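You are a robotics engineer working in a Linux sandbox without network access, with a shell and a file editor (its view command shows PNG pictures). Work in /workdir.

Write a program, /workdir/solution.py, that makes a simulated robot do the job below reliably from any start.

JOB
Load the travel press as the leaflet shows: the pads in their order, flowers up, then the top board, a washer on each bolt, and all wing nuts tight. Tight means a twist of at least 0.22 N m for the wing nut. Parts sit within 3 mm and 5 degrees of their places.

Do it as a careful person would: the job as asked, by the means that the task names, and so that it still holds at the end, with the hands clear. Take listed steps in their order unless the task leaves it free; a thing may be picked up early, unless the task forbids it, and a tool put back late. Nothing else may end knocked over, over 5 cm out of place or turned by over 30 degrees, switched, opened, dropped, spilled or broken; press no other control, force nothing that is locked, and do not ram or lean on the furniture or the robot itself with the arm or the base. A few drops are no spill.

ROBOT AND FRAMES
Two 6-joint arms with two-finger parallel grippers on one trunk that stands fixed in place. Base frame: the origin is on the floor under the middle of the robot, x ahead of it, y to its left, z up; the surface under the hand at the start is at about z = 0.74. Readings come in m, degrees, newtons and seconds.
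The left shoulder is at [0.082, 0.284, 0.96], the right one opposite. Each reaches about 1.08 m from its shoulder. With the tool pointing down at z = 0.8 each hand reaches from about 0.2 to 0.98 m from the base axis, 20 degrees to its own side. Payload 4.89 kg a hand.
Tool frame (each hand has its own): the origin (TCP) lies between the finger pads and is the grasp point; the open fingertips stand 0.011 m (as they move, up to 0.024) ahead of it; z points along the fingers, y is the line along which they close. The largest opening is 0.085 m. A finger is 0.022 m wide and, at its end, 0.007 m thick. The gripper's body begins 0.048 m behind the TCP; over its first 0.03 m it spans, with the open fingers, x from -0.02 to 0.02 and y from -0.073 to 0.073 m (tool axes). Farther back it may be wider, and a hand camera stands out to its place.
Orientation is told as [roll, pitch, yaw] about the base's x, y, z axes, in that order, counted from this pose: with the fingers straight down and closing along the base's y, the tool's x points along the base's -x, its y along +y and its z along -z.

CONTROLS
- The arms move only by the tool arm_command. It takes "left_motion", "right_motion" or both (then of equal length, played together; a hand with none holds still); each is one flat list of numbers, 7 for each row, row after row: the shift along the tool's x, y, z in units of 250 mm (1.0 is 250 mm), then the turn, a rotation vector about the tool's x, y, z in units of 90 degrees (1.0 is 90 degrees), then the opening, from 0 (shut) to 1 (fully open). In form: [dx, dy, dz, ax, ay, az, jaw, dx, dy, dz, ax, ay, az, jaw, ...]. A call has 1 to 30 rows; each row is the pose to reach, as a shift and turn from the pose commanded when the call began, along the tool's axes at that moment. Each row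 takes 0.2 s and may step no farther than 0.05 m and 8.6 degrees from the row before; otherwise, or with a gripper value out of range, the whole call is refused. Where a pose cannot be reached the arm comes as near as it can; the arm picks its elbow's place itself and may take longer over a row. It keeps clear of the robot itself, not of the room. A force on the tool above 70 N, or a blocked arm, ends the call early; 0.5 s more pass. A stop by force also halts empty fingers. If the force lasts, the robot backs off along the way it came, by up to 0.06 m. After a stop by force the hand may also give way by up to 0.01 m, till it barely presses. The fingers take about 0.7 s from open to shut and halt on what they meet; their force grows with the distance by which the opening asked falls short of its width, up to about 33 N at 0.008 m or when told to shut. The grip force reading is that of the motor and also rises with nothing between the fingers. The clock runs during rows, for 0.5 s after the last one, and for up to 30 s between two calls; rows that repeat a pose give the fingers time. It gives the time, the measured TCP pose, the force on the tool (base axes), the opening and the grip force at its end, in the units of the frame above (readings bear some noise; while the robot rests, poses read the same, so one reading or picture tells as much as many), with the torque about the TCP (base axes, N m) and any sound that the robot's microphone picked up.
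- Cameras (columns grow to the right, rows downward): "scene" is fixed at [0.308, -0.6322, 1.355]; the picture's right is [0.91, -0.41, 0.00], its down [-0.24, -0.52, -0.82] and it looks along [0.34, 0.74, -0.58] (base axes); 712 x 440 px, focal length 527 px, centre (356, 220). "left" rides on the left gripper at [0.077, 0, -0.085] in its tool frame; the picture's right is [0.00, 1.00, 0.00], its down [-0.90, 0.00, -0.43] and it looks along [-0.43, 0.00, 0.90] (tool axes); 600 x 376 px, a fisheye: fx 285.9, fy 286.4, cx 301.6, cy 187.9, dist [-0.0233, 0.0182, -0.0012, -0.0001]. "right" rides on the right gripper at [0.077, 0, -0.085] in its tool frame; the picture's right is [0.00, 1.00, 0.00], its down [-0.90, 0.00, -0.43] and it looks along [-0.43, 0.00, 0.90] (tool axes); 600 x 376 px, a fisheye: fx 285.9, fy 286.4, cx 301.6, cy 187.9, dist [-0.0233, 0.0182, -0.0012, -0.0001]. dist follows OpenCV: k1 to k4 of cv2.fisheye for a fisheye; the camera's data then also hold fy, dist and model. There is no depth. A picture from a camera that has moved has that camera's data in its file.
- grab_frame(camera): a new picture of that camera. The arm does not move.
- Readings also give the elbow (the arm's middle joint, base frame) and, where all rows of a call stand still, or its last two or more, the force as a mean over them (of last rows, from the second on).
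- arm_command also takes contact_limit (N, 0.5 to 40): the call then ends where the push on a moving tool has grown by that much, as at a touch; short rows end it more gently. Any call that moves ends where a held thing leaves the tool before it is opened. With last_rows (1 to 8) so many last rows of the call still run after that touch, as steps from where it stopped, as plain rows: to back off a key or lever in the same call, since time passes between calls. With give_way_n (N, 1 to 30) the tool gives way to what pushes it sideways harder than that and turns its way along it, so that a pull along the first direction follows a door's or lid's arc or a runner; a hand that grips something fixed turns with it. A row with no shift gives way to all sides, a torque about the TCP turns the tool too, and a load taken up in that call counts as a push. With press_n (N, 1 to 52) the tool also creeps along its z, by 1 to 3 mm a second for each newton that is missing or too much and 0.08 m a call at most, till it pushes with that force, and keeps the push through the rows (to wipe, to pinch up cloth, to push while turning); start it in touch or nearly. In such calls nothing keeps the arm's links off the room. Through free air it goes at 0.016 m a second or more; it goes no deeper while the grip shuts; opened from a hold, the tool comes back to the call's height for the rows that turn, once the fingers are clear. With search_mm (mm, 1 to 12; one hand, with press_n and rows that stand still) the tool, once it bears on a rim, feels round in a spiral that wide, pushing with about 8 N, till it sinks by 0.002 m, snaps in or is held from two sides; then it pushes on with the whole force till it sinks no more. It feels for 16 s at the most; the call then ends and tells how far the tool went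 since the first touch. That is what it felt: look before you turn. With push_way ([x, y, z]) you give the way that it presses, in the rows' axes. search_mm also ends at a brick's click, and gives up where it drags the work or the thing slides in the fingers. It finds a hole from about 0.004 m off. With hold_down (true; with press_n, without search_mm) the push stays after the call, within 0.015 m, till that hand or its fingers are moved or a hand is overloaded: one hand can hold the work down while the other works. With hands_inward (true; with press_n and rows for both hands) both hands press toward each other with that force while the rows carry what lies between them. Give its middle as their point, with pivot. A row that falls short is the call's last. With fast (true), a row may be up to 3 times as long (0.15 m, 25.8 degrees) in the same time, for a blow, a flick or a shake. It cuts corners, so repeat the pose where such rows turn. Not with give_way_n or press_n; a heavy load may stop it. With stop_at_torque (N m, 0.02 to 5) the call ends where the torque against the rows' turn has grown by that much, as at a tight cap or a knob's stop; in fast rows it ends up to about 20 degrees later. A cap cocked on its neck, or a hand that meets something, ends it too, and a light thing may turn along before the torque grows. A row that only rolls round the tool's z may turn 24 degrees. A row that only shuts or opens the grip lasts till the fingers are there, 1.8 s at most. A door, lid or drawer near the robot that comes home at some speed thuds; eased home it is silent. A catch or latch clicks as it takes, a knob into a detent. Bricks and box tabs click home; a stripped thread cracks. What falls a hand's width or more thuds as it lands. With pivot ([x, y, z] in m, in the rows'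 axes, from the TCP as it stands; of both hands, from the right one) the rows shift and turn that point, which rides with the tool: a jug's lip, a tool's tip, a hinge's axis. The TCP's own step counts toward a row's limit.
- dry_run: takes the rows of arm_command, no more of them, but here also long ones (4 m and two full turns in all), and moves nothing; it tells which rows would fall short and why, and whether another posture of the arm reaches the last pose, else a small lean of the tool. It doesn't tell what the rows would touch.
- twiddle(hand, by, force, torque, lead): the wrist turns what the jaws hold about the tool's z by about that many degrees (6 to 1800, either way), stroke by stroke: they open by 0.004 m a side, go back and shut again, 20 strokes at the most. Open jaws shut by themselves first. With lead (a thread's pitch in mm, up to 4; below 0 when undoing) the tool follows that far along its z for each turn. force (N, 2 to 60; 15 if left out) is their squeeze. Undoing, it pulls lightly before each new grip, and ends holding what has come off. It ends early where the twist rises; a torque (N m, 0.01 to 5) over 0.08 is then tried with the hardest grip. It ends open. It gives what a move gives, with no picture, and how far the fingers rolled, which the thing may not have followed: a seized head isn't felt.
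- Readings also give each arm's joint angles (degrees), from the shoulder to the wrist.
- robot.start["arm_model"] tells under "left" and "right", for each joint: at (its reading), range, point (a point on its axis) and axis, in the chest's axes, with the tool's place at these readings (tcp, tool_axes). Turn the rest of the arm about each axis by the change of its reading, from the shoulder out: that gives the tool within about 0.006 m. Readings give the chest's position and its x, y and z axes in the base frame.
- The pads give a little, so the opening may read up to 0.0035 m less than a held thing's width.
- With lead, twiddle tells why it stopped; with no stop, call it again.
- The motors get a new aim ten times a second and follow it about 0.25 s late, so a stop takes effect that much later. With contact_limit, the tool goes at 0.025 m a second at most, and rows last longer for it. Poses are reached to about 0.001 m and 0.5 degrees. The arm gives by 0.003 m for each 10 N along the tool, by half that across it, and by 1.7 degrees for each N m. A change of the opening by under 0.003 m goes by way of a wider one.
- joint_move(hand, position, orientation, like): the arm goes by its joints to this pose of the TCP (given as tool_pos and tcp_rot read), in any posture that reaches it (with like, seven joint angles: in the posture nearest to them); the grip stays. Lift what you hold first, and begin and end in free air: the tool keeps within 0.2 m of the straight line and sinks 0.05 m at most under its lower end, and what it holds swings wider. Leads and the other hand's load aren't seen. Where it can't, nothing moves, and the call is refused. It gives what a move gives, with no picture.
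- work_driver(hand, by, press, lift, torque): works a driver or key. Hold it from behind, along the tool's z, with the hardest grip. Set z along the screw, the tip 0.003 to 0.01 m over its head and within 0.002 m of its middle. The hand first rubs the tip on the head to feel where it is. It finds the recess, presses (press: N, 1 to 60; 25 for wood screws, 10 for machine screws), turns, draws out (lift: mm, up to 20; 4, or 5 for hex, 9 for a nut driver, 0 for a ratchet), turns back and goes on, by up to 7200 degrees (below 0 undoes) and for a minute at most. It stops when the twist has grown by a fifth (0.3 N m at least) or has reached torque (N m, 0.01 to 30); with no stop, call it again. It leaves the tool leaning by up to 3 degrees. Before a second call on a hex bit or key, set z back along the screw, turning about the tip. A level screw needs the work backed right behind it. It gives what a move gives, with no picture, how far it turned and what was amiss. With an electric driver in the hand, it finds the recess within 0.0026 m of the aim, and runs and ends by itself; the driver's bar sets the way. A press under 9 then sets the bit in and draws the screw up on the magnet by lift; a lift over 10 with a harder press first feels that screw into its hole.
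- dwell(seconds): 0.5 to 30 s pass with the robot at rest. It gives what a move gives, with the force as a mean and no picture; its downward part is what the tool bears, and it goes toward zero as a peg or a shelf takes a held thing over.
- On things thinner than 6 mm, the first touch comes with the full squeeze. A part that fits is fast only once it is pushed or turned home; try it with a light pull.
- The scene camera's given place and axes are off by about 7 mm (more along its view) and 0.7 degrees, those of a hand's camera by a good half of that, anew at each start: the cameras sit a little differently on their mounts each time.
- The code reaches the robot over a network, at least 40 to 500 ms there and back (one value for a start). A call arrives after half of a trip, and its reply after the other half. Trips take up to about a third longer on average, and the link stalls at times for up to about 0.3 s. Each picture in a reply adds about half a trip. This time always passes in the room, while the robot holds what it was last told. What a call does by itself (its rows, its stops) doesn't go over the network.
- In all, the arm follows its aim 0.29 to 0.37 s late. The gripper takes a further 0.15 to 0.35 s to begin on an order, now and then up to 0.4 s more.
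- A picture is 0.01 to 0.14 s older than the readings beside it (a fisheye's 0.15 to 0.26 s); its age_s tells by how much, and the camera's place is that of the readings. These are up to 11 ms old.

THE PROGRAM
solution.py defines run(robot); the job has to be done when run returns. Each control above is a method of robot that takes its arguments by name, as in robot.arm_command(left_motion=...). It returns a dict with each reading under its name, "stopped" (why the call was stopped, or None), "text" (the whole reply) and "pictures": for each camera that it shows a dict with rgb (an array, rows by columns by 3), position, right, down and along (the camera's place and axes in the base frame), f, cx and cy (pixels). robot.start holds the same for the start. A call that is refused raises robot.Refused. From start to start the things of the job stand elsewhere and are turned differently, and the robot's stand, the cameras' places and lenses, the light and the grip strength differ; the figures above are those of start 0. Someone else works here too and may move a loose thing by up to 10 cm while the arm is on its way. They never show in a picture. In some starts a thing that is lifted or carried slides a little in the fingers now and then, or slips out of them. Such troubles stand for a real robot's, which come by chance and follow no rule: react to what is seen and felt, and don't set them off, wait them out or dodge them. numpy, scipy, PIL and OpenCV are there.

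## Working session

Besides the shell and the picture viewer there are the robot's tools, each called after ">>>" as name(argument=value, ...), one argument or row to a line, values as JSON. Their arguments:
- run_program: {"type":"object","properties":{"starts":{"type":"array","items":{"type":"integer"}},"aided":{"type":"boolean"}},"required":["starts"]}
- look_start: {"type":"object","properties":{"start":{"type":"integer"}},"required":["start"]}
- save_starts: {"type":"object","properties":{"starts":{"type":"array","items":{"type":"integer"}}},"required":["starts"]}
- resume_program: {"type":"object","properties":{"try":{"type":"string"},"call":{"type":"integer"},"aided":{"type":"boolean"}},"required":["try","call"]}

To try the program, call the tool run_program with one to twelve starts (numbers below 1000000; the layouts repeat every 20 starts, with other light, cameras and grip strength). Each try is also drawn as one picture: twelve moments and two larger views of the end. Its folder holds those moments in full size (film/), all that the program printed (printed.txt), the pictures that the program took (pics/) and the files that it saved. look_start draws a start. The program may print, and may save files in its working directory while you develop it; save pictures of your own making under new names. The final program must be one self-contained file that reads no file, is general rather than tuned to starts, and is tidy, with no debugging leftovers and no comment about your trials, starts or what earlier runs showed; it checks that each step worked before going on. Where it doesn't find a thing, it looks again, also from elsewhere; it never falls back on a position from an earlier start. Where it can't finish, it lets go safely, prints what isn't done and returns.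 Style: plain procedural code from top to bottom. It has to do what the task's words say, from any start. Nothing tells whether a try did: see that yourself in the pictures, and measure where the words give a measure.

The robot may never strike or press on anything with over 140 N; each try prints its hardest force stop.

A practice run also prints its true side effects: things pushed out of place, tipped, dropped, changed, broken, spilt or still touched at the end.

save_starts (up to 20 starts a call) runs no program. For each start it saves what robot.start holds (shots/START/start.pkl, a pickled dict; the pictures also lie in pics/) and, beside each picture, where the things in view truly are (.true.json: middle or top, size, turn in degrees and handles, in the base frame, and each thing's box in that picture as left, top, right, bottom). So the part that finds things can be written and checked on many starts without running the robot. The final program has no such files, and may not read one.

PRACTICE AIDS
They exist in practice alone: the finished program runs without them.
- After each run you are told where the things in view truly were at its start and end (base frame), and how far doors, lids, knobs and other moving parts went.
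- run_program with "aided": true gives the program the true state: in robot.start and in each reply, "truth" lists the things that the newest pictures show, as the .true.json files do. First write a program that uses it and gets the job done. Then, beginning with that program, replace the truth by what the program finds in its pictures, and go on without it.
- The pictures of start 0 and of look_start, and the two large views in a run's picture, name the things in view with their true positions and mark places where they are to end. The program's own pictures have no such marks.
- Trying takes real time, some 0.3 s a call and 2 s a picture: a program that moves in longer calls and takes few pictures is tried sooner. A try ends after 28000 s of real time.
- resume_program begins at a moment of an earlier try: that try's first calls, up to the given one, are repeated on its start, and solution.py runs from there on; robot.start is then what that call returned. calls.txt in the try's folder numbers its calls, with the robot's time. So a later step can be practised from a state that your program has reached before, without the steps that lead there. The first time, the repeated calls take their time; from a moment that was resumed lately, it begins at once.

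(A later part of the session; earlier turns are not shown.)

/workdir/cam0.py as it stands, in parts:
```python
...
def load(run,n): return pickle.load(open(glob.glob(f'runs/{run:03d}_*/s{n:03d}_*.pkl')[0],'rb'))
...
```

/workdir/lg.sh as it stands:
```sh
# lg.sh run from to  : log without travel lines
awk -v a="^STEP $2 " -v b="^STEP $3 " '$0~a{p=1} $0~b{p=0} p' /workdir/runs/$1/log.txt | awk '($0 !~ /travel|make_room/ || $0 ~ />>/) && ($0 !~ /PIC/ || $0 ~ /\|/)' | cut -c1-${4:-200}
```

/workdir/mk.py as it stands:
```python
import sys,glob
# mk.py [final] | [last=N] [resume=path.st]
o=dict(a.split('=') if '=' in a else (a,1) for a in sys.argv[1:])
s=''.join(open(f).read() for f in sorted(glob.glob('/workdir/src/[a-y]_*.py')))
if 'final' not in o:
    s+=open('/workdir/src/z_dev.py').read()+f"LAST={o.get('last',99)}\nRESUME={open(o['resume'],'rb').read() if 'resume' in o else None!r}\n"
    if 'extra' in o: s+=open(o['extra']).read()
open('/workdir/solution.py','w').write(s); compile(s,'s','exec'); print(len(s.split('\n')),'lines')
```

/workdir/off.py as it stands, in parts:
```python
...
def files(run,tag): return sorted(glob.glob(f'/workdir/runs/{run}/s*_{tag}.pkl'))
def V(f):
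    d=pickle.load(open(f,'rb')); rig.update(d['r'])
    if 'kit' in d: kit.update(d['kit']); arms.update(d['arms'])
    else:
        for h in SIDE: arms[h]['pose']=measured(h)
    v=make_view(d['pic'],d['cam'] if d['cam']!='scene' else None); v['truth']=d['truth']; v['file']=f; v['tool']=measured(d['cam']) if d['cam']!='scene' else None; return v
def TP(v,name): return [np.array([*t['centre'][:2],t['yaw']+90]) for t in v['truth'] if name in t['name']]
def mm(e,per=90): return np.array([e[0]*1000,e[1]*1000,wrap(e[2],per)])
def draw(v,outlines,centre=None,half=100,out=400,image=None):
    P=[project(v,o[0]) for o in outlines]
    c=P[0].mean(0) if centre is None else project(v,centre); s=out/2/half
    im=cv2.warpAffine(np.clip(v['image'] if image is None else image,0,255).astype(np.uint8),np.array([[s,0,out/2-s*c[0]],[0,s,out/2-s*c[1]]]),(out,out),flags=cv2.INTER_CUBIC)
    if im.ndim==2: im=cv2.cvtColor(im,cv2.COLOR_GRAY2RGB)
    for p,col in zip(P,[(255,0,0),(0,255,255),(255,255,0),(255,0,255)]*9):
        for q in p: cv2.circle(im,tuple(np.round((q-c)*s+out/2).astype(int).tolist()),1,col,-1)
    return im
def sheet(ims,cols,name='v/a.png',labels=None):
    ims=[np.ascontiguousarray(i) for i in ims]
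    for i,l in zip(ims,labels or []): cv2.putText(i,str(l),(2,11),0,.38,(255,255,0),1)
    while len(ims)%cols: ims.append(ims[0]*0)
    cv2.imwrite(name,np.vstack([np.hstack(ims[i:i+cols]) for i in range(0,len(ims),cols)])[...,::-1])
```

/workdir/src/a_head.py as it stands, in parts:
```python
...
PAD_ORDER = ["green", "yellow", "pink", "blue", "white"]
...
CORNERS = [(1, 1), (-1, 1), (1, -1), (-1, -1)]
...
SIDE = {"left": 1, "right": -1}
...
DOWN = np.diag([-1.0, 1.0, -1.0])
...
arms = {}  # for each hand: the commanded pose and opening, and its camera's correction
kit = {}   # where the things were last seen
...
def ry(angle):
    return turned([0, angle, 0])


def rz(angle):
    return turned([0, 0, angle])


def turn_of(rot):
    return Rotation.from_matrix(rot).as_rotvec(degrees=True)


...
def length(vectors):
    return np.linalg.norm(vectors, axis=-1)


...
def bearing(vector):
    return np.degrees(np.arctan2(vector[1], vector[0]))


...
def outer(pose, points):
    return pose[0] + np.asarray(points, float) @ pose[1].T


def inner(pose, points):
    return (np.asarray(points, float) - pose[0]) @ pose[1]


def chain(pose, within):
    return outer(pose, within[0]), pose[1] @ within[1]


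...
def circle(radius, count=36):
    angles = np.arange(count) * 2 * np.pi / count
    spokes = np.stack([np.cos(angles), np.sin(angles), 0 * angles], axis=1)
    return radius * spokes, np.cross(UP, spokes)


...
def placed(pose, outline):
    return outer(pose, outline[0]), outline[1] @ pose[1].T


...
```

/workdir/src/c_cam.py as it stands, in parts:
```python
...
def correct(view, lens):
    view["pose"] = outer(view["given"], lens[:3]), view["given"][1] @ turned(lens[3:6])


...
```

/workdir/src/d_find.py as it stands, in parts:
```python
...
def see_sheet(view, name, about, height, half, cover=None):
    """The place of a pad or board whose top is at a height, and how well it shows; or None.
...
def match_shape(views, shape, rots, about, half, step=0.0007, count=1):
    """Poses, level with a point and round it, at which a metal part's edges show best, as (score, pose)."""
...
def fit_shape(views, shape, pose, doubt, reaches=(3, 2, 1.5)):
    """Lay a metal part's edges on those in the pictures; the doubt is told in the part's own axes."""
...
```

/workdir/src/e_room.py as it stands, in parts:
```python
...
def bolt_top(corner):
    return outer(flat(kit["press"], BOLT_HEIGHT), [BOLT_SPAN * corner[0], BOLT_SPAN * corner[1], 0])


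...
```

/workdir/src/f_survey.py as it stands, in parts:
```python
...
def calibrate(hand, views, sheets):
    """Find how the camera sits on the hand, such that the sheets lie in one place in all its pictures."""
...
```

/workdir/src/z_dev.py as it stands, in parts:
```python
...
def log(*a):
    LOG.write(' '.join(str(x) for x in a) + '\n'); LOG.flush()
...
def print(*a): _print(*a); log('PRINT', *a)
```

>>> resume_program(
  try="012_start2",
  call=139,
  aided=true,
)

```text
start 2: the program crashed; ended at 273 s after 1 calls; force stops 0; side effects: none; picture: runs/013_start2/film.png
truly, at the start (base frame, m): green blotting pad middle [0.627, 0.25, 0.775], turned -87.0 degrees; yellow blotting pad middle [0.47, 0.405, 0.775], turned -94.0 degrees; pink blotting pad middle [0.627, 0.405, 0.775], turned -88.0 degrees; blue blotting pad middle [0.47, 0.25, 0.775], turned -92.0 degrees; white blotting pad middle [0.627, -0.265, 0.775], turned -86.0 degrees; travel press top middle [0.62, -0.105, 0.765], turned -90.0 degrees; washer middle [0.498, -0.07, 0.758], turned -90.0 degrees; washer middle [0.498, -0.136, 0.758], turned -90.0 degrees; washer middle [0.498, -0.202, 0.758], turned -90.0 degrees; washer middle [0.498, -0.268, 0.758], turned -90.0 degrees; wing nut middle [0.374, -0.257, 0.75], turned 175.0 degrees; wing nut middle [0.448, -0.063, 0.759], turned -71.0 degrees; wing nut middle [0.364, -0.335, 0.75], turned -112.0 degrees; wing nut middle [0.411, 0.029, 0.759], turned -135.0 degrees; travel press work board middle [0.552, 0.07, 0.756], turned -90.0 degrees; travel press base middle [0.552, 0.07, 0.777], turned -90.0 degrees
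truly, at the end (base frame, m): green blotting pad middle [0.552, 0.072, 0.766], turned -90.0 degrees; yellow blotting pad middle [0.552, 0.072, 0.77], turned -90.0 degrees; pink blotting pad middle [0.552, 0.072, 0.774], turned -91.0 degrees; blue blotting pad middle [0.47, 0.25, 0.775], turned -92.0 degrees; white blotting pad middle [0.627, -0.265, 0.775], turned -86.0 degrees; travel press top middle [0.62, -0.105, 0.765], turned -90.0 degrees; washer middle [0.498, -0.07, 0.758], turned -90.0 degrees; washer middle [0.498, -0.136, 0.758], turned -90.0 degrees; washer middle [0.498, -0.202, 0.758], turned -90.0 degrees; washer middle [0.498, -0.268, 0.758], turned -90.0 degrees; wing nut middle [0.374, -0.257, 0.75], turned 175.0 degrees; wing nut middle [0.448, -0.063, 0.759], turned -71.0 degrees; wing nut middle [0.364, -0.335, 0.75], turned -112.0 degrees; wing nut middle [0.411, 0.029, 0.759], turned -135.0 degrees; travel press base middle [0.552, 0.07, 0.777], turned -90.0 degrees; travel press work board middle [0.552, 0.07, 0.756], turned -90.0 degrees
Traceback (most recent call last):
  File "solution.py", line 1456, in run
    reason = attempt(*step)
  File "solution.py", line 1525, in attempt
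    return _attempt(step, *a, **k)
  File "solution.py", line 1433, in attempt
    step(*arguments)
    ~~~~^^^^^^^^^^^^
  File "solution.py", line 1038, in lay_pad
    place, height = locate_sheet(name)
                    ~~~~~~~~~~~~^^^^^^
  File "solution.py", line 1508, in w
    t = time.process_time(); r = f(*a, **k)
                                 ~^^^^^^^^^
  File "solution.py", line 944, in locate_sheet
    view = look_near(hands, before, 0.25, facing=-SIDE[hands[0]] * 20, lean=15)
  File "solution.py", line 819, in look_near
    view = look(hands, spot[:2] + aside, height + up, **(dict(options, facing=bearing(-aside)) if back else options))
  File "solution.py", line 807, in look
    for pose in itertools.islice(camera_poses(hand, spot, height, now if facing is None else facing, lean, avoid), 6):
                ~~~~~~~~~~~~~~~~^^^^^^^^^^^^^^^^^^^^^^^^^^^^^^^^^^^^^^^^^^^^^^^^^^^^^^^^^^^^^^^^^^^^^^^^^^^^^^^^^^^^^
  File "solution.py", line 794, in camera_poses
    if clearance(hand, pose, OPEN) > 0.015 and all(hands_apart(hand, pose, other) > 0.15 for other in others):
       ~~~~~~~~~^^^^^^^^^^^^^^^^^^
  File "solution.py", line 776, in clearance
    gaps = gaps_to_things(points, but)
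  File "solution.py", line 756, in gaps_to_things
    for name, place, half, low, high in blocks():
                                        ~~~~~~^^
  File "solution.py", line 731, in blocks
    found += [(name + " stand", place, (STAND_HALF,) * 2, -1, STAND_HEIGHT) for name, place in kit["stands"].items()]
                                                                                               ^^^^^^^^^^^^^^^^^^^
AttributeError: 'list' object has no attribute 'items'
```

```bash
cd /workdir && python mk.py
```

```text
1530 lines
```

>>> run_program(
  starts=[2],
  aided=true,
)

```text
start 2: the program ran to its end; ended at 2256 s after 1115 calls; force stops 0; side effects: none; picture: runs/014_start2/film.png
truly, at the start (base frame, m): green blotting pad middle [0.627, 0.25, 0.775], turned -87.0 degrees; yellow blotting pad middle [0.47, 0.405, 0.775], turned -94.0 degrees; pink blotting pad middle [0.627, 0.405, 0.775], turned -88.0 degrees; blue blotting pad middle [0.47, 0.25, 0.775], turned -92.0 degrees; white blotting pad middle [0.627, -0.265, 0.775], turned -86.0 degrees; travel press top middle [0.62, -0.105, 0.765], turned -90.0 degrees; washer middle [0.498, -0.07, 0.758], turned -90.0 degrees; washer middle [0.498, -0.136, 0.758], turned -90.0 degrees; washer middle [0.498, -0.202, 0.758], turned -90.0 degrees; washer middle [0.498, -0.268, 0.758], turned -90.0 degrees; wing nut middle [0.374, -0.257, 0.75], turned 175.0 degrees; wing nut middle [0.448, -0.063, 0.759], turned -71.0 degrees; wing nut middle [0.364, -0.335, 0.75], turned -112.0 degrees; wing nut middle [0.411, 0.029, 0.759], turned -135.0 degrees; travel press work board middle [0.552, 0.07, 0.756], turned -90.0 degrees; travel press base middle [0.552, 0.07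, 0.777], turned -90.0 degrees
truly, at the end (base frame, m): green blotting pad middle [0.554, 0.077, 0.765], turned -91.0 degrees; yellow blotting pad middle [0.553, 0.076, 0.768], turned -91.0 degrees; pink blotting pad middle [0.554, 0.076, 0.771], turned -93.0 degrees; blue blotting pad middle [0.553, 0.076, 0.775], turned -93.0 degrees; white blotting pad middle [0.554, 0.074, 0.779], turned -91.0 degrees; travel press top middle [0.555, 0.077, 0.797], turned -91.0 degrees; washer middle [0.609, 0.129, 0.792], turned -87.0 degrees; washer middle [0.501, 0.131, 0.792], turned -83.0 degrees; washer middle [0.606, 0.021, 0.792], turned -147.0 degrees; washer middle [0.499, 0.024, 0.792], turned -64.0 degrees; wing nut middle [0.607, 0.021, 0.803], turned 147.0 degrees; wing nut middle [0.501, 0.131, 0.803], turned -158.0 degrees; wing nut middle [0.499, 0.023, 0.803], turned 114.0 degrees; wing nut middle [0.609, 0.129, 0.803], turned 102.0 degrees
tighten_nut (1, 1) - the fingers missed the part
```

```bash
cd /workdir; grep -v "^[0-9]" runs/014_start2/log.txt | grep -v "survey\|see_press\|locate_\|calibrate\|measure_hold\|see_nut_on" | cut -c1-170 | sed -n 7,95p; sh lg.sh 014_start2 16 17 150 | awk 'NR<12 || /turn_nut/' | sed 's/tighten_nut//' | awk 'NR<12 || NR>28' | head -50
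```

```text
STEP 5 lay_pad ('blue',) call 139
   = choose_hold {'hand': 'right', 'side': 90, 'roll': 1, 'turn': 0, 'slope': 45, 'tilt': 21, 'offset': 0.01, 'depth': 0.016, 'swing': 0}  0.0s
STEP 6 lay_pad ('white',) call 173
   = choose_hold {'hand': 'right', 'side': 90, 'roll': 1, 'turn': 0, 'slope': 45, 'tilt': 21, 'offset': 0, 'depth': 0.016, 'swing': 0}  0.0s
STEP 7 lay_top () call 204
top in hand [[-0.0007, -0.0004, -0.0], [0.1, 0.2, -0.2]] 0.9375
STEP 8 lay_washer ((1, 1),) call 239
washer 0.9580934047698975 [ 0.4982 -0.0691  0.758 ]
bolt 0.761050820350647 0.5357142857142857 [-0.0003  0.0012  0.    ] [0.6058 0.1265 0.805 ]
in hand 0.5340293645858765 0.6973684210526315 [[0.0, 0.0009, 0.0], [-0.3, 1.4, -0.0]]
washer on 0.6186203956604004 [-0.001  -0.001  -0.0105]
STEP 9 lay_washer ((-1, 1),) call 327
washer 0.9673708081245422 [ 0.4979 -0.1351  0.758 ]
bolt 0.6510838866233826 0.75 [ 0.0005 -0.0007 -0.    ] [0.4982 0.1241 0.805 ]
in hand 0.36046597361564636 0.6621621621621622 [[-0.0039, 0.001, 0.0059], [0.6, 5.1, 0.0]]
washer on 0.5329394340515137 [ 0.0005  0.0005 -0.0105]
STEP 10 lay_washer ((1, -1),) call 353
washer 0.9705455303192139 [ 0.4982 -0.2013  0.758 ]
bolt 0.8554462194442749 0.5714285714285714 [-0.0007  0.001   0.    ] [0.6056 0.018  0.805 ]
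in hand 0.4679504632949829 0.6578947368421053 [[0.0003, 0.0009, -0.0001], [0.3, 0.6, 0.0]]
washer on 0.7158192992210388 [-0.0005  0.     -0.0105]
STEP 11 lay_washer ((-1, -1),) call 419
washer 0.9802151918411255 [ 0.498 -0.267  0.758]
bolt 0.8100138902664185 0.6428571428571429 [ 0.001  -0.0004 -0.    ] [0.4992 0.0168 0.805 ]
in hand 0.3813169598579407 0.75 [[0.0002, 0.0008, 0.0002], [-0.1, 1.1, -0.0]]
washer on 0.8271198272705078 [-0.0005 -0.0005 -0.0105]
STEP 12 start_nut ((1, 1),) call 463
   = see_nut [0.4915, [[0.4112, 0.0297, 0.7584], [1.1, 0.8, 134.7]]]  3.7s
bolt 0.8738394379615784 0.7142857142857143 [-0.0008  0.0007 -0.    ] [0.6054 0.1262 0.805 ]
in hand 0.40618017315864563 0.7261146496815286 [[-0.0005, 0.0008, 0.0016], [-0.2, 0.7, 0.1]]
nut on 0.5496432185173035 0.7122302158273381 [-0.0004  0.0013 -0.    ]
STEP 13 start_nut ((-1, 1),) call 525
   = see_nut [0.6005, [[0.448, -0.0621, 0.7588], [0.3, 0.3, 18.8]]]  3.7s
bolt 0.689049482345581 0.5714285714285714 [-0.0003  0.0014  0.    ] [0.498  0.1267 0.805 ]
in hand 0.38422417640686035 0.5949367088607594 [[-0.0014, 0.0007, 0.0023], [1.2, 0.6, 0.2]]
nut on 0.5933948755264282 0.6690647482014388 [-0.0004  0.0031 -0.    ]
STEP 14 start_nut ((1, -1),) call 566
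   = see_nut [0.5654, [[0.3741, -0.2562, 0.7495], [1.4, 0.2, 84.7]]]  3.8s
bolt 0.844611644744873 0.6428571428571429 [-0.0014  0.0018  0.    ] [0.6052 0.0194 0.805 ]
in hand 0.40138545632362366 0.689873417721519 [[-0.0008, 0.0005, 0.0016], [-1.4, 0.9, 0.8]]
nut on 0.587061882019043 0.697841726618705 [-0.0006  0.003  -0.    ]
STEP 15 start_nut ((-1, -1),) call 611
   = see_nut [0.5418, [[0.364, -0.3346, 0.7491], [0.3, -1.0, 157.6]]]  4.1s
bolt 0.7560489177703857 0.7857142857142857 [-0.0001  0.0037  0.    ] [0.4984 0.0209 0.805 ]
in hand 0.3768129348754883 0.6535947712418301 [[-0.0011, 0.001, 0.002], [1.2, 0.7, 0.3]]
nut on 0.6432522535324097 0.7122302158273381 [-0.0012  0.0037 -0.    ]
STEP 16 tighten_nut ((1, 1),) call 653
nut on 0.5525693297386169 0.6187050359712231 [0.0002 0.0001 0.    ]
PRINT tighten_nut (1, 1) - the fingers missed the part
nut on 0.6545594930648804 0.539568345323741 [-0.0006  0.0001 -0.    ]
STEP 17 tighten_nut ((-1, 1),) call 793
nut on 0.5297366380691528 0.60431654676259 [-0.0004 -0.0011 -0.    ]
STEP 18 tighten_nut ((1, -1),) call 897
nut on 0.5600914359092712 0.6115107913669064 [-0.0008  0.0014 -0.    ]
STEP 19 tighten_nut ((-1, -1),) call 1002
nut on 0.4921039938926697 0.5899280575539568 [ 0.0012 -0.002  -0.    ]
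STEP 20 travel ('left',) call 1111
STEP 21 travel ('right',) call 1114
STEP 16  ((1, 1),) call 653
   = see_press True [0.5521, 0.0736, -0.1108] 0.3s
662 1112.5 /hold_press/sink r [552.4,3.3,814.3] [39.8,0.1,-0.1] [-0.1,0.0,1.9] T -0.02 o 0.0 26.0 >> TOUCH | washe[606,18,794]-103,0 washe[
663 1114.4 /hold_press r [552.6,3.1,812.7] [40.3,0.0,0.0] [-1.1,-0.3,11.8] T -0.01 o 0.0 26.3  | pink[552,75,774]-93,1 blue[552,75,778]-93,
nut on 0.5525693297386169 0.6187050359712231 [0.0002 0.0001 0.    ]
   = see_nut_on_bolt [[0.6064, 0.1276, 0.81], [0.0, 0.8, 73.2]]  0.6s
669 1127.4 /sink l [603.3,127.6,829.0] [-0.2,-0.1,73.0] [0.5,0.4,-0.7] T 0.0 o 49.2 0.1  
670 1129.5 /grasp l [604.6,127.7,829.1] [-0.4,0.0,73.0] [2.7,-0.1,0.8] T -0.02 o 38.6 31.6  | green[551,76,766]-89,0 yello[551,76,770]-90,0
671 1130.5  l [604.6,127.7,829.1] [-0.4,0.0,73.0] [3.0,-0.8,1.5] T 0.01 o 38.6 31.4  | pink[551,76,774]-92,1
672 1137.3 /turn_nut l [605.0,129.3,828.6] [-0.1,0.1,-106.1] [3.7,2.9,1.7] T 0.04 o 38.6 31.6  | blue[551,76,778]-92,1 white[552,74,781]-90
673 1139.2 /release l [604.9,129.3,828.7] [-0.1,0.1,-106.2] [0.2,0.5,-0.2] T 0.0 o 48.3 0.0  | washe[497,127,796]-83,1
717 1265.3 /turn_nut l [604.0,129.0,823.3] [0.1,0.2,-97.9] [0.3,3.9,2.9] T 0.08 o 38.9 31.5  | blue[551,76,777]-91,1 washe[604,129,795]-84,
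719 1269.6 /turn_nut l [603.5,128.3,822.6] [0.0,0.0,82.2] [0.0,1.3,0.2] T 0.0 o 48.6 0.0  
722 1279.6 /turn_nut l [603.8,129.3,822.4] [-0.1,0.1,-96.8] [0.6,3.2,1.0] T 0.04 o 38.8 32.1  | pink[551,76,773]-91,0 wing[604,129,806]-5,0
724 1283.4 /turn_nut l [603.2,128.2,822.5] [0.1,-0.1,82.9] [0.0,-1.2,-0.6] T -0.02 o 48.2 0.1  
727 1293.4 /turn_nut l [603.9,128.8,821.3] [0.1,0.0,-96.3] [0.4,3.5,0.2] T 0.01 o 38.9 32.2  | washe[604,129,794]-84,1 wing[606,20,812]-20,
729 1297.5 /turn_nut l [602.9,128.2,821.5] [0.1,-0.3,83.8] [1.1,0.4,0.1] T 0.03 o 49.7 0.1  
732 1307.0 /turn_nut l [603.4,129.0,821.5] [0.0,0.0,-95.1] [1.0,3.9,2.6] T 0.08 o 38.8 31.7  | yello[550,76,769]-89,0 white[551,74,780]-90,
734 1311.7 /turn_nut l [602.8,127.9,821.4] [0.3,-0.1,84.9] [-0.7,0.3,-0.2] T 0.01 o 48.5 0.1  
737 1321.0 /turn_nut l [603.4,129.4,820.4] [0.2,0.0,-94.4] [1.1,2.8,-0.2] T 0.05 o 38.7 31.6  | yello[551,76,769]-90,0 washe[496,127,794]-8
739 1325.1 /turn_nut l [603.4,128.2,819.9] [0.1,-0.3,85.7] [0.8,0.9,-0.4] T -0.01 o 48.3 0.0  
742 1335.0 /turn_nut l [603.6,128.6,819.6] [0.0,-0.1,-93.5] [0.5,3.5,0.6] T 0.04 o 38.9 31.8  | green[550,75,766]-89,0 yello[550,75,769]-89
744 1338.9 /turn_nut l [603.2,128.0,819.7] [0.2,-0.2,86.4] [0.4,-0.3,-0.4] T -0.02 o 48.3 0.1  | washe[498,18,794]-81,1
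747 1349.1 /turn_nut l [603.6,128.8,819.4] [0.1,0.1,-92.4] [1.2,1.8,-0.5] T 0.07 o 38.8 31.8  | pink[550,75,773]-91,1 washe[603,130,791]-84
749 1352.8 /turn_nut l [602.8,128.2,819.4] [0.0,-0.2,87.7] [0.8,-0.7,0.1] T 0.0 o 48.2 0.0  
752 1361.2 /turn_nut l [603.3,128.6,819.1] [0.1,0.0,-30.4] [1.1,0.2,-0.4] T -0.07 o 14.2 31.6 >> stopped in row 22 (left hand): the held th
753 1364.8 /turn_nut l [604.6,126.5,818.8] [-0.2,0.1,-90.8] [-5.1,-2.8,1.0] T 0.07 o 15.7 31.8  | green[551,75,766]-89,0 yello[551,75,769]-
755 1369.2 /turn_nut l [606.0,128.5,819.3] [-0.1,-0.2,89.3] [-3.6,2.9,0.9] T -0.09 o 26.3 2.0  | washe[605,129,792]-85,1 washe[497,127,793]
779 1419.4 /turn_nut l [606.8,129.1,828.6] [0.0,0.0,-105.0] [0.9,-4.0,1.6] T 0.11 o 39.3 32.1  | pink[553,76,773]-91,1 washe[607,130,791]-8
781 1423.7 /turn_nut l [607.3,130.2,827.9] [0.2,-0.1,74.9] [0.2,0.5,-1.2] T 0.01 o 50.1 0.0  
784 1429.7 /turn_nut l [606.7,129.2,828.0] [-0.1,-0.3,-0.3] [1.2,-0.3,0.9] T -0.09 o 38.9 31.7 >> stopped in row 15 (left hand): the torque
786 1432.7 /turn_nut l [606.7,129.2,828.0] [-0.1,-0.3,-3.6] [0.9,0.0,-0.4] T 0.09 o 38.9 31.7  | wing[607,129,803]96,0
787 1433.9 /turn_nut l [606.4,129.3,828.0] [-0.1,-0.4,-7.0] [-0.4,0.0,0.0] T 0.22 o 38.9 31.8  | wing[607,129,803]94,0
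788 1435.2 /turn_nut l [606.8,129.2,828.1] [-0.1,-0.3,-11.5] [-0.2,0.1,-0.6] T 0.15 o 38.3 31.7  
789 1436.4 /turn_nut l [606.4,129.3,828.2] [-0.1,-0.4,-15.7] [0.1,0.3,0.8] T 0.08 o 37.9 32.0  
```

```bash
cd /workdir && ls -ld --time-style=full-iso runs/01[1-4]* solution.py | cut -c28-; ls -l --time-style=full-iso runs/014_start2/*.st | cut -c40-60,66- | awk 'NR%4==1'; for k in 17 18 19; do sh lg.sh 014_start2 $k $((k+1)) 330 | sed 's/tighten_nut//; s/|.*wing/| wing/' | grep -B3 -A5 "stopped" | cut -c1-250; done; tail -3 runs/014_start2/calls.txt | cut -c1-200
```

```text
096 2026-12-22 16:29:04.442651430 +0000 runs/011_start2
096 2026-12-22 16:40:01.406621927 +0000 runs/012_start2
096 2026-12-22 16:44:16.706610462 +0000 runs/013_start2
096 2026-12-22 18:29:17.402327504 +0000 runs/014_start2
324 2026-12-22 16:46:07.111476435 +0000 solution.py
2 16:46:36.861290889  runs/014_start2/step01.st
2 16:51:45.270646461  runs/014_start2/step05.st
2 16:57:01.616493452  runs/014_start2/step09.st
2 17:01:40.948043078  runs/014_start2/step13.st
2 17:28:00.863255296  runs/014_start2/step17.st
2 18:28:28.388893890  runs/014_start2/step21.st
885 1683.8 /turn_nut l [499.4,128.9,820.2] [0.0,-0.2,95.6] [-0.4,-0.8,-1.2] T 0.02 o 48.7 0.1  
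886 1685.9 /grasp l [499.1,129.0,820.6] [-0.2,-0.2,95.6] [0.8,0.9,-0.5] T 0.01 o 38.8 31.6  | green[553,77,766]-89,0
887 1687.0  l [499.1,129.0,820.6] [-0.2,-0.2,95.6] [0.7,0.7,2.9] T 0.02 o 38.8 31.4  
888 1693.8 /turn_nut l [499.1,129.4,820.1] [0.0,0.1,-77.1] [1.0,-0.1,0.4] T -0.12 o 38.8 31.3 >> stopped in row 30 (left hand): the torque grew by the amount asked; the commanded pose is now the measured one | wing[499,129,803]-160,0
889 1695.5  l [499.1,129.4,820.1] [0.0,0.1,-76.9] [0.7,-0.4,0.6] T -0.04 o 38.8 30.8  | washe[607,21,793]-142,1
890 1696.9 /turn_nut l [499.1,129.4,820.0] [0.0,0.1,-80.6] [1.4,0.1,0.5] T 0.07 o 38.8 31.4  | wing[499,129,803]-163,0
891 1698.2 /turn_nut l [499.2,129.6,820.1] [0.1,0.1,-84.4] [1.2,0.4,1.1] T 0.26 o 38.8 30.8  | wing[499,129,803]-164,0
892 1699.4 /turn_nut l [499.2,129.8,820.2] [0.1,0.1,-88.6] [0.7,0.5,-1.4] T 0.17 o 38.3 29.2  
893 1700.6 /turn_nut l [499.3,129.9,820.2] [0.2,0.1,-92.7] [1.3,-0.4,-0.1] T 0.05 o 38.1 27.9  
990 1948.1 /turn_nut r [606.7,21.6,818.8] [0.2,0.4,130.4] [0.1,-0.3,-0.3] T 0.0 o 49.7 0.0  
991 1950.5 /grasp r [606.8,21.7,818.2] [0.1,0.4,130.3] [0.3,0.3,0.4] T 0.01 o 38.8 31.6  | wing[607,22,803]-139,0
992 1951.5  r [606.8,21.7,818.2] [0.1,0.4,130.3] [0.1,-0.1,-0.3] T -0.01 o 38.8 31.5  
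993 1955.2 /turn_nut r [606.8,21.8,817.9] [-0.1,0.2,52.3] [1.4,1.0,0.3] T -0.08 o 38.8 31.3 >> stopped in row 15 (right hand): the torque grew by the amount asked; the commanded pose is now the measured on | wing[607,22,803]152,0
994 1956.9  r [606.8,21.8,817.9] [-0.1,0.2,52.5] [1.0,1.0,-0.5] T -0.07 o 38.8 30.5  
995 1958.1 /turn_nut r [606.8,21.8,817.9] [-0.1,0.2,48.9] [2.1,0.3,-0.2] T 0.1 o 38.8 31.1  | wing[607,22,803]148,0
996 1959.3 /turn_nut r [606.6,21.6,817.9] [-0.1,0.2,45.2] [0.8,0.3,0.7] T 0.23 o 38.8 30.5  | wing[607,22,803]147,0
997 1960.5 /turn_nut r [606.4,21.6,817.9] [-0.1,0.1,41.0] [0.6,0.2,-0.4] T 0.14 o 38.6 28.9  
998 1961.8 /turn_nut r [606.5,21.7,818.0] [-0.1,0.1,36.8] [1.8,0.6,1.0] T 0.02 o 37.6 26.6  
1099 2224.9 /turn_nut r [498.9,21.9,820.9] [0.2,0.2,136.7] [0.2,0.3,-0.3] T 0.03 o 48.6 0.0  
1100 2226.3 /grasp r [499.3,22.7,821.5] [0.0,0.2,136.6] [0.5,0.2,2.9] T -0.02 o 38.8 31.8  | washe[499,23,792]-65,0
1101 2227.4  r [499.3,22.7,821.5] [0.0,0.2,136.6] [0.4,0.0,4.5] T 0.0 o 38.8 31.8  
1102 2232.4 /turn_nut r [498.7,23.0,820.8] [0.1,0.2,17.5] [0.1,0.5,-0.5] T -0.13 o 38.8 32.2 >> stopped in row 22 (right hand): the torque grew by the amount asked; the commanded pose is now the measured on | wing[499,23,803]119
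1103 2234.2  r [498.7,23.0,820.8] [0.1,0.2,17.9] [1.2,-0.8,0.2] T -0.04 o 38.8 31.4  
1104 2235.4 /turn_nut r [498.7,23.1,820.8] [0.1,0.2,14.4] [0.6,0.0,0.4] T 0.17 o 38.8 31.9  | wing[499,23,803]116,0
1105 2236.6 /turn_nut r [498.5,23.1,820.8] [0.1,0.2,10.3] [1.0,0.0,0.4] T 0.19 o 38.6 31.1  | wing[499,23,803]114,0
1106 2237.9 /turn_nut r [498.6,23.1,820.9] [0.1,0.2,6.1] [-1.6,0.6,-0.3] T 0.08 o 38.1 32.3  
1107 2239.1 /turn_nut r [499.2,23.1,820.9] [0.1,0.2,2.0] [1.7,-0.1,0.0] T 0.02 o 37.2 32.1  
1113 2252.5 s arm_command
1114 2253.7 s dwell
1115 2255.5 s arm_command
```

View /workdir/runs/014_start2/film.png

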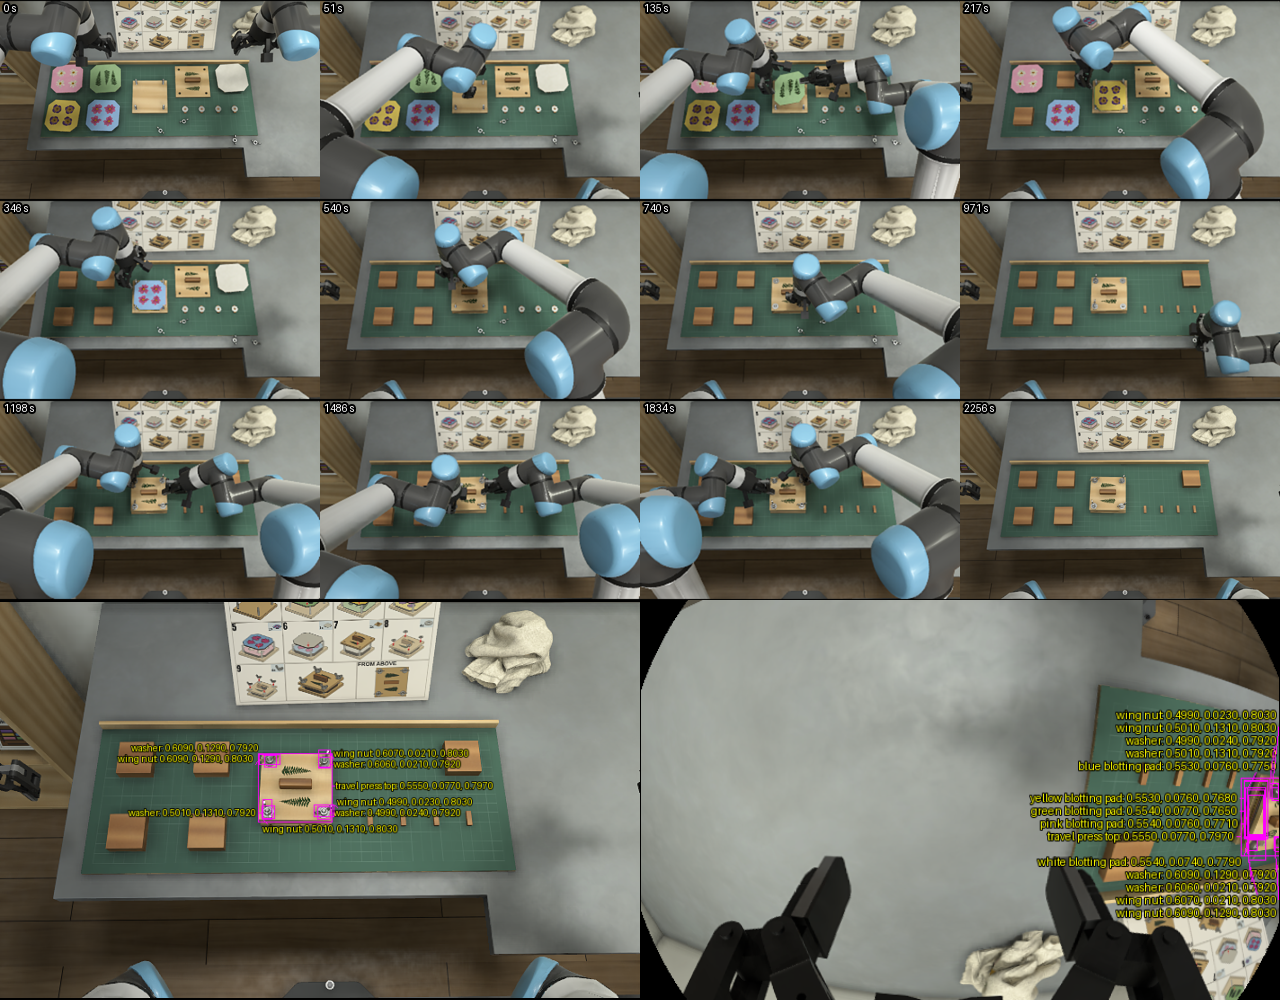

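```bash
cd /workdir && cat > seat.py <<'E'
import sys,re
for r in sys.argv[1:]:
    out=''
    for l in open(f'runs/{r}/log.txt'):
        if l.startswith('STEP'): out+='\n'+l.split()[2][:9] if re.search('top|washer|start_nut',l) else ''
        if l.startswith('bolt'): b=[float(x)*1000 for x in l.split('[')[-1].strip(']\n').split()]
        if l.startswith('top in'): b=None
        m=re.search(r'seat/sink \w (\[.*?\])',l)
        if m:
            p=eval(m[1]); b=b or [p[0],p[1],805]; out+=f' ({p[0]-b[0]:.1f},{p[1]-b[1]:.1f},{p[2]-805:.1f})'
    print(r,out)
E
python seat.py 014_start2; sh lg.sh 014_start2 9 10 170 | sed 's/lay_washer//' | head -24; cat > t5.py <<'E'
from off import *
import off
run='014_start2'
st=pickle.load(open(f'runs/{run}/step02.st','rb'))
for h in SIDE:
    vs=[V(f) for f in files(run,h+'_survey')]
    kit.update(st['kit']); arms.update(st['arms']); print(h,arms[h]['lens']*[1e3,1e3,1e3,1,1,1],[(round(v['pose'][0][2]-.749,2),round(bearing(-v['tool'][1][:,0]))) for v in vs])
    sheets=dict(kit['sheets'],base=(kit['press'],.015))
    for k in range(2):
        calibrate(h,vs,sheets); print('  again',arms[h]['lens']*[1e3,1e3,1e3,1,1,1])
    for v in vs:
        o=[]
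        for n in sheets:
            if length(sheets[n][0][:2]-v['pose'][0][:2])<.25:
                r=see_sheet(v,n,sheets[n][0],sheets[n][1],.02)
                if r and TP(v,n if n!='top' else 'press top'): o.append(f"{n} {mm(r[0]-TP(v,n if n!='top' else 'press top')[0])}")
        print('   ',*o)
E
python t5.py
```

```text
014_start2 
lay_top (0.0,0.0,29.8)
lay_washe (0.0,0.6,21.3) (0.1,-0.1,21.3) (0.4,-0.3,21.4) (0.5,0.1,21.4) (-0.6,-0.1,21.6) (0.4,0.1,21.2) (-0.4,0.9,21.4) (-0.5,-0.7,21.5) (0.9,0.6,21.3) (-0.8,0.8,21.3) (0.9,-1.6,21.0) (1.0,0.6,21.2) (-0.9,-0.5,21.5) (2.2,0.4,21.3) (-1.1,1.4,21.2) (-0.1,-1.7,15.6)
lay_washe (0.2,0.2,16.4)
lay_washe (0.4,-0.5,21.3) (0.7,0.6,21.5) (0.5,-0.3,21.4) (0.4,0.2,21.1) (0.3,-0.1,21.5) (1.1,-0.1,21.4) (0.0,0.9,21.5) (0.1,-0.2,21.3) (1.8,0.8,21.4) (-0.2,0.7,21.6) (1.0,-1.3,15.8)
lay_washe (0.4,-0.2,20.5) (1.0,-0.2,21.1) (0.7,-0.3,21.0) (0.6,-0.2,21.0) (-0.6,-0.2,15.7)
start_nut (0.3,0.3,28.0) (0.3,-0.2,27.7) (0.7,0.6,27.8) (0.5,0.5,27.9) (-0.5,-0.5,27.8) (1.0,-0.4,26.5)
start_nut (-0.8,0.0,28.1)
start_nut (0.2,0.3,30.1)
start_nut (-0.3,-1.0,26.1)
STEP 9  ((-1, 1),) call 327
washer 0.9673708081245422 [ 0.4979 -0.1351  0.758 ]
   = locate_washer [0.4979, -0.1351, 0.758]  0.1s
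335 598.3 /pick_up/sink r [497.9,-134.6,779.1] [0.0,-0.1,0.0] [-0.1,-0.3,0.2] T 0.01 o 35.8 0.1  
336 599.8 /pick_up r [497.9,-134.6,779.1] [0.0,-0.1,0.0] [-0.8,0.7,0.1] T 0.01 o 27.9 0.1  
337 601.2 /pick_up/grasp r [497.9,-134.6,779.2] [0.0,-0.1,0.0] [-0.7,0.8,0.1] T 0.0 o 23.9 31.9  | washe[498,-135,758]-90,1
338 602.8 /pick_up r [498.0,-134.5,808.4] [0.0,-0.1,0.0] [0.5,0.4,0.9] T 0.0 o 23.9 32.0  | washe[498,-135,787]-90,1
341 609.1 /locate_bolt/look_near/look/picture r [574.7,125.6,869.7] [0.0,-0.1,0.0] [-1.2,0.1,-0.5] T 0.01 o 23.9 32.3  | washe[575,126,848]-90,1
bolt 0.6510838866233826 0.75 [ 0.0005 -0.0007 -0.    ] [0.4982 0.1241 0.805 ]
   = locate_bolt [[0.4982, 0.1241, 0.805], 'view']  0.1s
in hand 0.36046597361564636 0.6621621621621622 [[-0.0039, 0.001, 0.0059], [0.6, 5.1, 0.0]]
344 613.4 /seat r [498.3,124.5,829.7] [0.1,-0.1,0.0] [1.0,0.2,-0.3] T -0.03 o 23.9 32.1  | washe[499,124,808]-90,1
345 616.0 /seat/sink r [498.4,124.3,821.4] [0.0,-0.1,0.0] [-0.2,-0.7,-0.9] T -0.04 o 23.9 31.4  | washe[499,125,800]-90,1
346 617.5 /sink r [498.3,124.5,817.4] [0.0,-0.1,0.0] [0.2,-0.5,0.3] T 0.04 o 23.9 32.0  | washe[498,124,796]-90,1
347 619.5 /release r [498.3,124.5,817.5] [0.0,-0.1,0.0] [-0.6,0.4,-0.1] T 0.02 o 33.8 0.1  | washe[499,125,794]-90,0
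348 621.0  r [498.2,124.3,847.6] [0.1,-0.1,0.0] [0.7,-0.1,0.6] T -0.04 o 33.8 0.0  
   = see_press True [0.5522, 0.0709, 0.1179] 0.3s
washer on 0.5329394340515137 [ 0.0005  0.0005 -0.0105]
353 627.4  r [578.5,116.6,896.6] [0.1,15.1,59.9] [0.4,-0.3,-0.4] T 0.03 o 85.2 0.1  
left [ 6.49 -4.29  0.44  0.02  0.17 -0.19] [(np.float64(0.34), 0), (np.float64(0.33), 0), (np.float64(0.2), 0), (np.float64(0.24), -75), (np.float64(0.24), 75)]
  again [ 6.49 -4.33  0.46  0.01  0.17 -0.18]
  again [ 6.5  -4.3   0.45  0.02  0.17 -0.18]
    green [-0.69  0.91  0.1 ] yellow [-0.7   0.23  0.04] pink [-0.92  0.38 -0.01] blue [-0.47  0.35  0.05]
    green [-0.85  0.41  0.07] yellow [-0.83  0.01  0.15] blue [-0.58  0.24 -0.  ] base [-0.86  0.63  0.03]
    green [-0.79  0.64 -0.03] blue [-0.73  0.43  0.15] base [-0.38  0.4   0.14]
    green [-0.91  0.15  0.08] blue [-0.26  0.08  0.01] base [-0.39  0.25  0.13]
    green [-0.47  0.45  0.14] blue [-0.62  0.01  0.08] base [-0.4   0.24  0.07]
right [ 6.23 -1.65 -0.21  0.34  0.37  0.09] [(np.float64(0.34), 0), (np.float64(0.33), 0), (np.float64(0.2), 0), (np.float64(0.24), 75), (np.float64(0.24), -75)]
  again [ 6.23 -1.63 -0.22  0.34  0.37  0.09]
  again [ 6.24 -1.68 -0.25  0.33  0.37  0.09]
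    white [-0.55  0.16 -0.13] top [ 0.3   0.43 -0.14]
    white [-1.2   0.78 -0.16] top [-0.01  0.18 -0.09] base [-0.02  0.34 -0.04]
    top [-0.06  0.07 -0.1 ] base [ 0.07  0.8  -0.02]
    top [ 0.08  0.43 -0.17] base [ 0.09  0.85 -0.06]
    top [-0.12  0.33  0.03] base [ 0.15  0.88 -0.09]
```

```bash
cd /workdir && cat > t5.py <<'E'
from off import *
import re
run=sys.argv[1]
D={}
for l in open(f'runs/{run}/log.txt'):
    m=re.search(r' (\w) (\[.*?\]) (\[.*?\]) (\[.*?\]) T \S+ o (\S+)',l)
    if m and (23<float(m[5])<24.5 or 38<float(m[5])<39.5):
        p=np.array(eval(m[2])); yaw=eval(m[3])[2]
        for k in re.findall(r'(?:washe|wing)(\[.*?\])',l):
            d=np.array(eval(k))-p
            if length(d[:2])<4 and abs(d[2])<24: D.setdefault((m[1],round(yaw/45)*45),[]).append(d[:2])
for k in sorted(D): print(k,len(D[k]),np.mean(D[k],0),end=' ; ')
ims=[];L=[]
for f in files(run,'locate_bolt'):
    v=V(f); about=min((bolt_top(c) for c in CORNERS),key=lambda b:length(b[:2]-v['pose'][0][:2]))
    score, pose = match_shape([v], bolt_edges, [np.eye(3)], about, 0.008, 0.0004)[0]
    pose, share = fit_shape([v], bolt_edges, pose, [0.002, 0.002, 1e-6, 1e-3, 1e-3, 1e-3])
    ims.append(draw(v,[placed(pose,circle(.004,12))],about,24,160)); 
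    print(); print((np.array(v['position'])-v['given'][0])*1000,end='')
for f in files(run,'locate_bolt'):
    v=V(f); ims.append(draw(v,[(outer(v['tool'],[[0,0,.02]]),0)],None,52,160))
for f in files(run,'see_nut_on_bolt')[:8]:
    v=V(f); about=min((bolt_top(c) for c in CORNERS),key=lambda b:length(b[:2]-v['pose'][0][:2])); ims.append(draw(v,[(about[None],0)],about,44,160))
sheet(ims,8)
E
python t5.py 014_start2
```

```text
('l', -180) 1 [-0.4 -0.1] ; ('l', -90) 34 [-0.03 -0.32] ; ('l', -45) 1 [-0.3 -0.3] ; ('l', 0) 4 [ 0.53 -0.17] ; ('l', 90) 10 [-0.08  0.63] ; ('r', -180) 4 [0.38 0.12] ; ('r', -90) 3 [-0.07  0.1 ] ; ('r', -45) 33 [ 0.25 -0.25] ; ('r', 0) 86 [-0.3  -0.01] ; ('r', 45) 8 [-0.02  0.17] ; ('r', 90) 2 [ 0.05 -0.55] ; ('r', 135) 3 [-0.17  0.17] ; ('r', 180) 21 [-0.36  0.3 ] ; 
[ 0.3  -1.11  0.6 ]
[ 0.55 -0.9   0.33]
[ 0.65 -0.81  0.43]
[ 0.3  -1.13  0.47]
[ 0.45 -0.99  0.47]
[ 0.1  -0.96  0.33]
[ 0.55 -0.99  0.54]
[-0.95 -0.13 -0.63]
```

View /workdir/v/a.png

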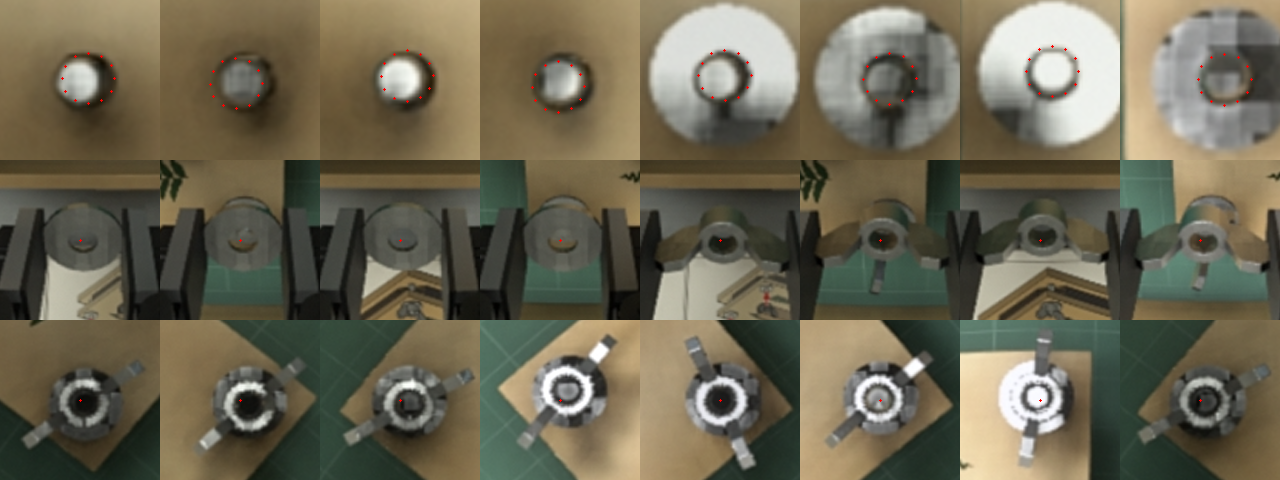

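```bash
cd /workdir && cat > t5.py <<'E'
from off import *
for run in ['007_start%d'%s for s in (0,3,9,12,18)]+['014_start2']:
  for h in SIDE:
    arms[h]['lens']=np.zeros(6)
    vs=[V(f) for f in files(run,h+'_cal')+files(run,h+'_survey')]
    kit['mat']=np.zeros(3)
    sheets={}
    for v in vs:
        for n,k,z in [(c,c,.028) for c in PAD_ORDER]+[('top','press top',.01),('base','base',.015)]:
            if TP(v,k): sheets[n]=(TP(v,k)[0],z)
    T=dict(sheets); calibrate(h,vs,sheets); lens=arms[h]['lens'].copy()
    E=np.array([mm(sheets[n][0]-T[n][0]) for n in T if length(sheets[n][0]-T[n][0])>0])
    off=np.array([(np.array(v['position'])-v['given'][0])*1000 for v in vs])
    ys=[]
    for f in (files(run,h+'_nheld')+files(run,h+'_locate_bolt')[4:])[:4]:
        v=V(f); correct(v,lens); e=chain(v['tool'],(np.array([0,0,.021]),DOWN))
        sc,p=match_shape([v],nut_edges,[e[1]],e[0],.005,.0004)[0]; p,_=fit_shape([v],nut_edges,p,[.002,.002,.0005,1,3,1]); ys.append(inner(v['tool'],p[0])[1]*1000)
    print(run,h,'err',E.mean(0)[:2],'base',mm(sheets['base'][0]-T['base'][0])[:2],'off',off.mean(0),off.std(0),'inhand y',np.array(ys))
for f in files('014_start2','right_*')[:40:3]:
    v=V(f); print(f[-24:],round(bearing(-v['tool'][1][:,0])),(np.array(v['position'])-v['given'][0])*1000,turn_of((v['tool'][1]@ry(-25.5)@rz(90)).T@v['given'][1]))
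E
python t5.py
```

```text
007_start0 left err [-0.17  0.13] base [-0.12  0.06] off [ 1.09  0.23 -0.69] [0.08 0.14 0.09] inhand y []
007_start0 right err [-0.28  0.21] base [-0.11  0.11] off [-0.17  0.95  0.67] [0.19 0.15 0.22] inhand y [ 0.27 -0.21  0.05  0.1 ]
007_start3 left err [-0.79  0.66] base [-0.52  0.65] off [ 0.21 -0.77 -0.53] [0.05 0.14 0.09] inhand y []
007_start3 right err [-0.7  0.5] base [-0.61  0.45] off [0.79 0.24 0.34] [0.11 0.23 0.11] inhand y [0.22 0.05 0.29 0.06]
007_start9 left err [-0.16 -0.57] base [ 0.07 -0.45] off [-0.09 -0.91 -0.65] [0.13 0.12 0.11] inhand y []
007_start9 right err [ 0.01 -0.73] base [ 0.18 -0.68] off [1.17 0.05 0.54] [0.19 0.13 0.13] inhand y [-0.56 -0.67 -0.46]
007_start12 left err [-0.14 -0.08] base [0.23 0.03] off [ 0.63 -0.51 -0.64] [0.19 0.18 0.14] inhand y []
007_start12 right err [ 0.28 -0.04] base [0.23 0.02] off [0.44 0.61 0.33] [0.17 0.19 0.08] inhand y [-0.25 -0.    0.15]
007_start18 left err [-0.02  0.41] base [0.21 0.34] off [-0.5  -0.9  -0.57] [0.16 0.04 0.07] inhand y []
007_start18 right err [0.26 0.2 ] base [0.28 0.26] off [ 1.06 -0.37  0.66] [0.17 0.19 0.08] inhand y [-0.15  0.41  0.18]
014_start2 left err [-0.57  0.29] base [-0.43  0.39] off [-0.86 -0.08 -0.65] [0.05 0.18 0.12] inhand y []
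014_start2 right err [-0.06  0.39] base [0.1  0.79] off [ 0.24 -1.03  0.42] [0.12 0.1  0.14] inhand y [0.82 0.86 0.48]
t2/s002_right_survey.pkl 0 [ 0.43 -1.05  0.35] [0.09 0.15 0.04]
t2/s005_right_survey.pkl 75 [ 0.08 -1.19  0.47] [-0.13  0.06  0.04]
2/s018_right_lay_pad.pkl -60 [ 0.22 -0.99  0.57] [ 0.16 -0.02  0.06]
2/s022_right_lay_pad.pkl -60 [ 0.26 -0.89  0.58] [0.17 0.01 0.08]
2_right_locate_sheet.pkl 20 [ 0.65 -1.17  0.38] [-0.02  0.15  0.05]
_right_locate_washer.pkl 0 [ 0.3  -1.13  0.5 ] [0.11 0.13 0.07]
_right_locate_washer.pkl 0 [ 0.6  -0.95  0.3 ] [0.04 0.09 0.12]
_right_locate_washer.pkl 0 [ 0.5  -0.96  0.5 ] [0.02 0.05 0.11]
_right_locate_washer.pkl 0 [ 0.5  -1.08  0.43] [0.02 0.14 0.08]
048_right_locate_nut.pkl 0 [ 0.21 -1.14  0.63] [0.02 0.09 0.09]
51_right_locate_bolt.pkl 0 [ 0.45 -0.99  0.47] [0.08 0.12 0.1 ]
054_right_locate_nut.pkl 0 [ 0.37 -1.05  0.52] [0.09 0.09 0.09]
ight_see_nut_on_bolt.pkl 40 [ 0.32 -0.8   0.53] [-0.01  0.06  0.08]
060_right_locate_nut.pkl 0 [ 0.14 -0.99  0.43] [0.04 0.08 0.02]
```

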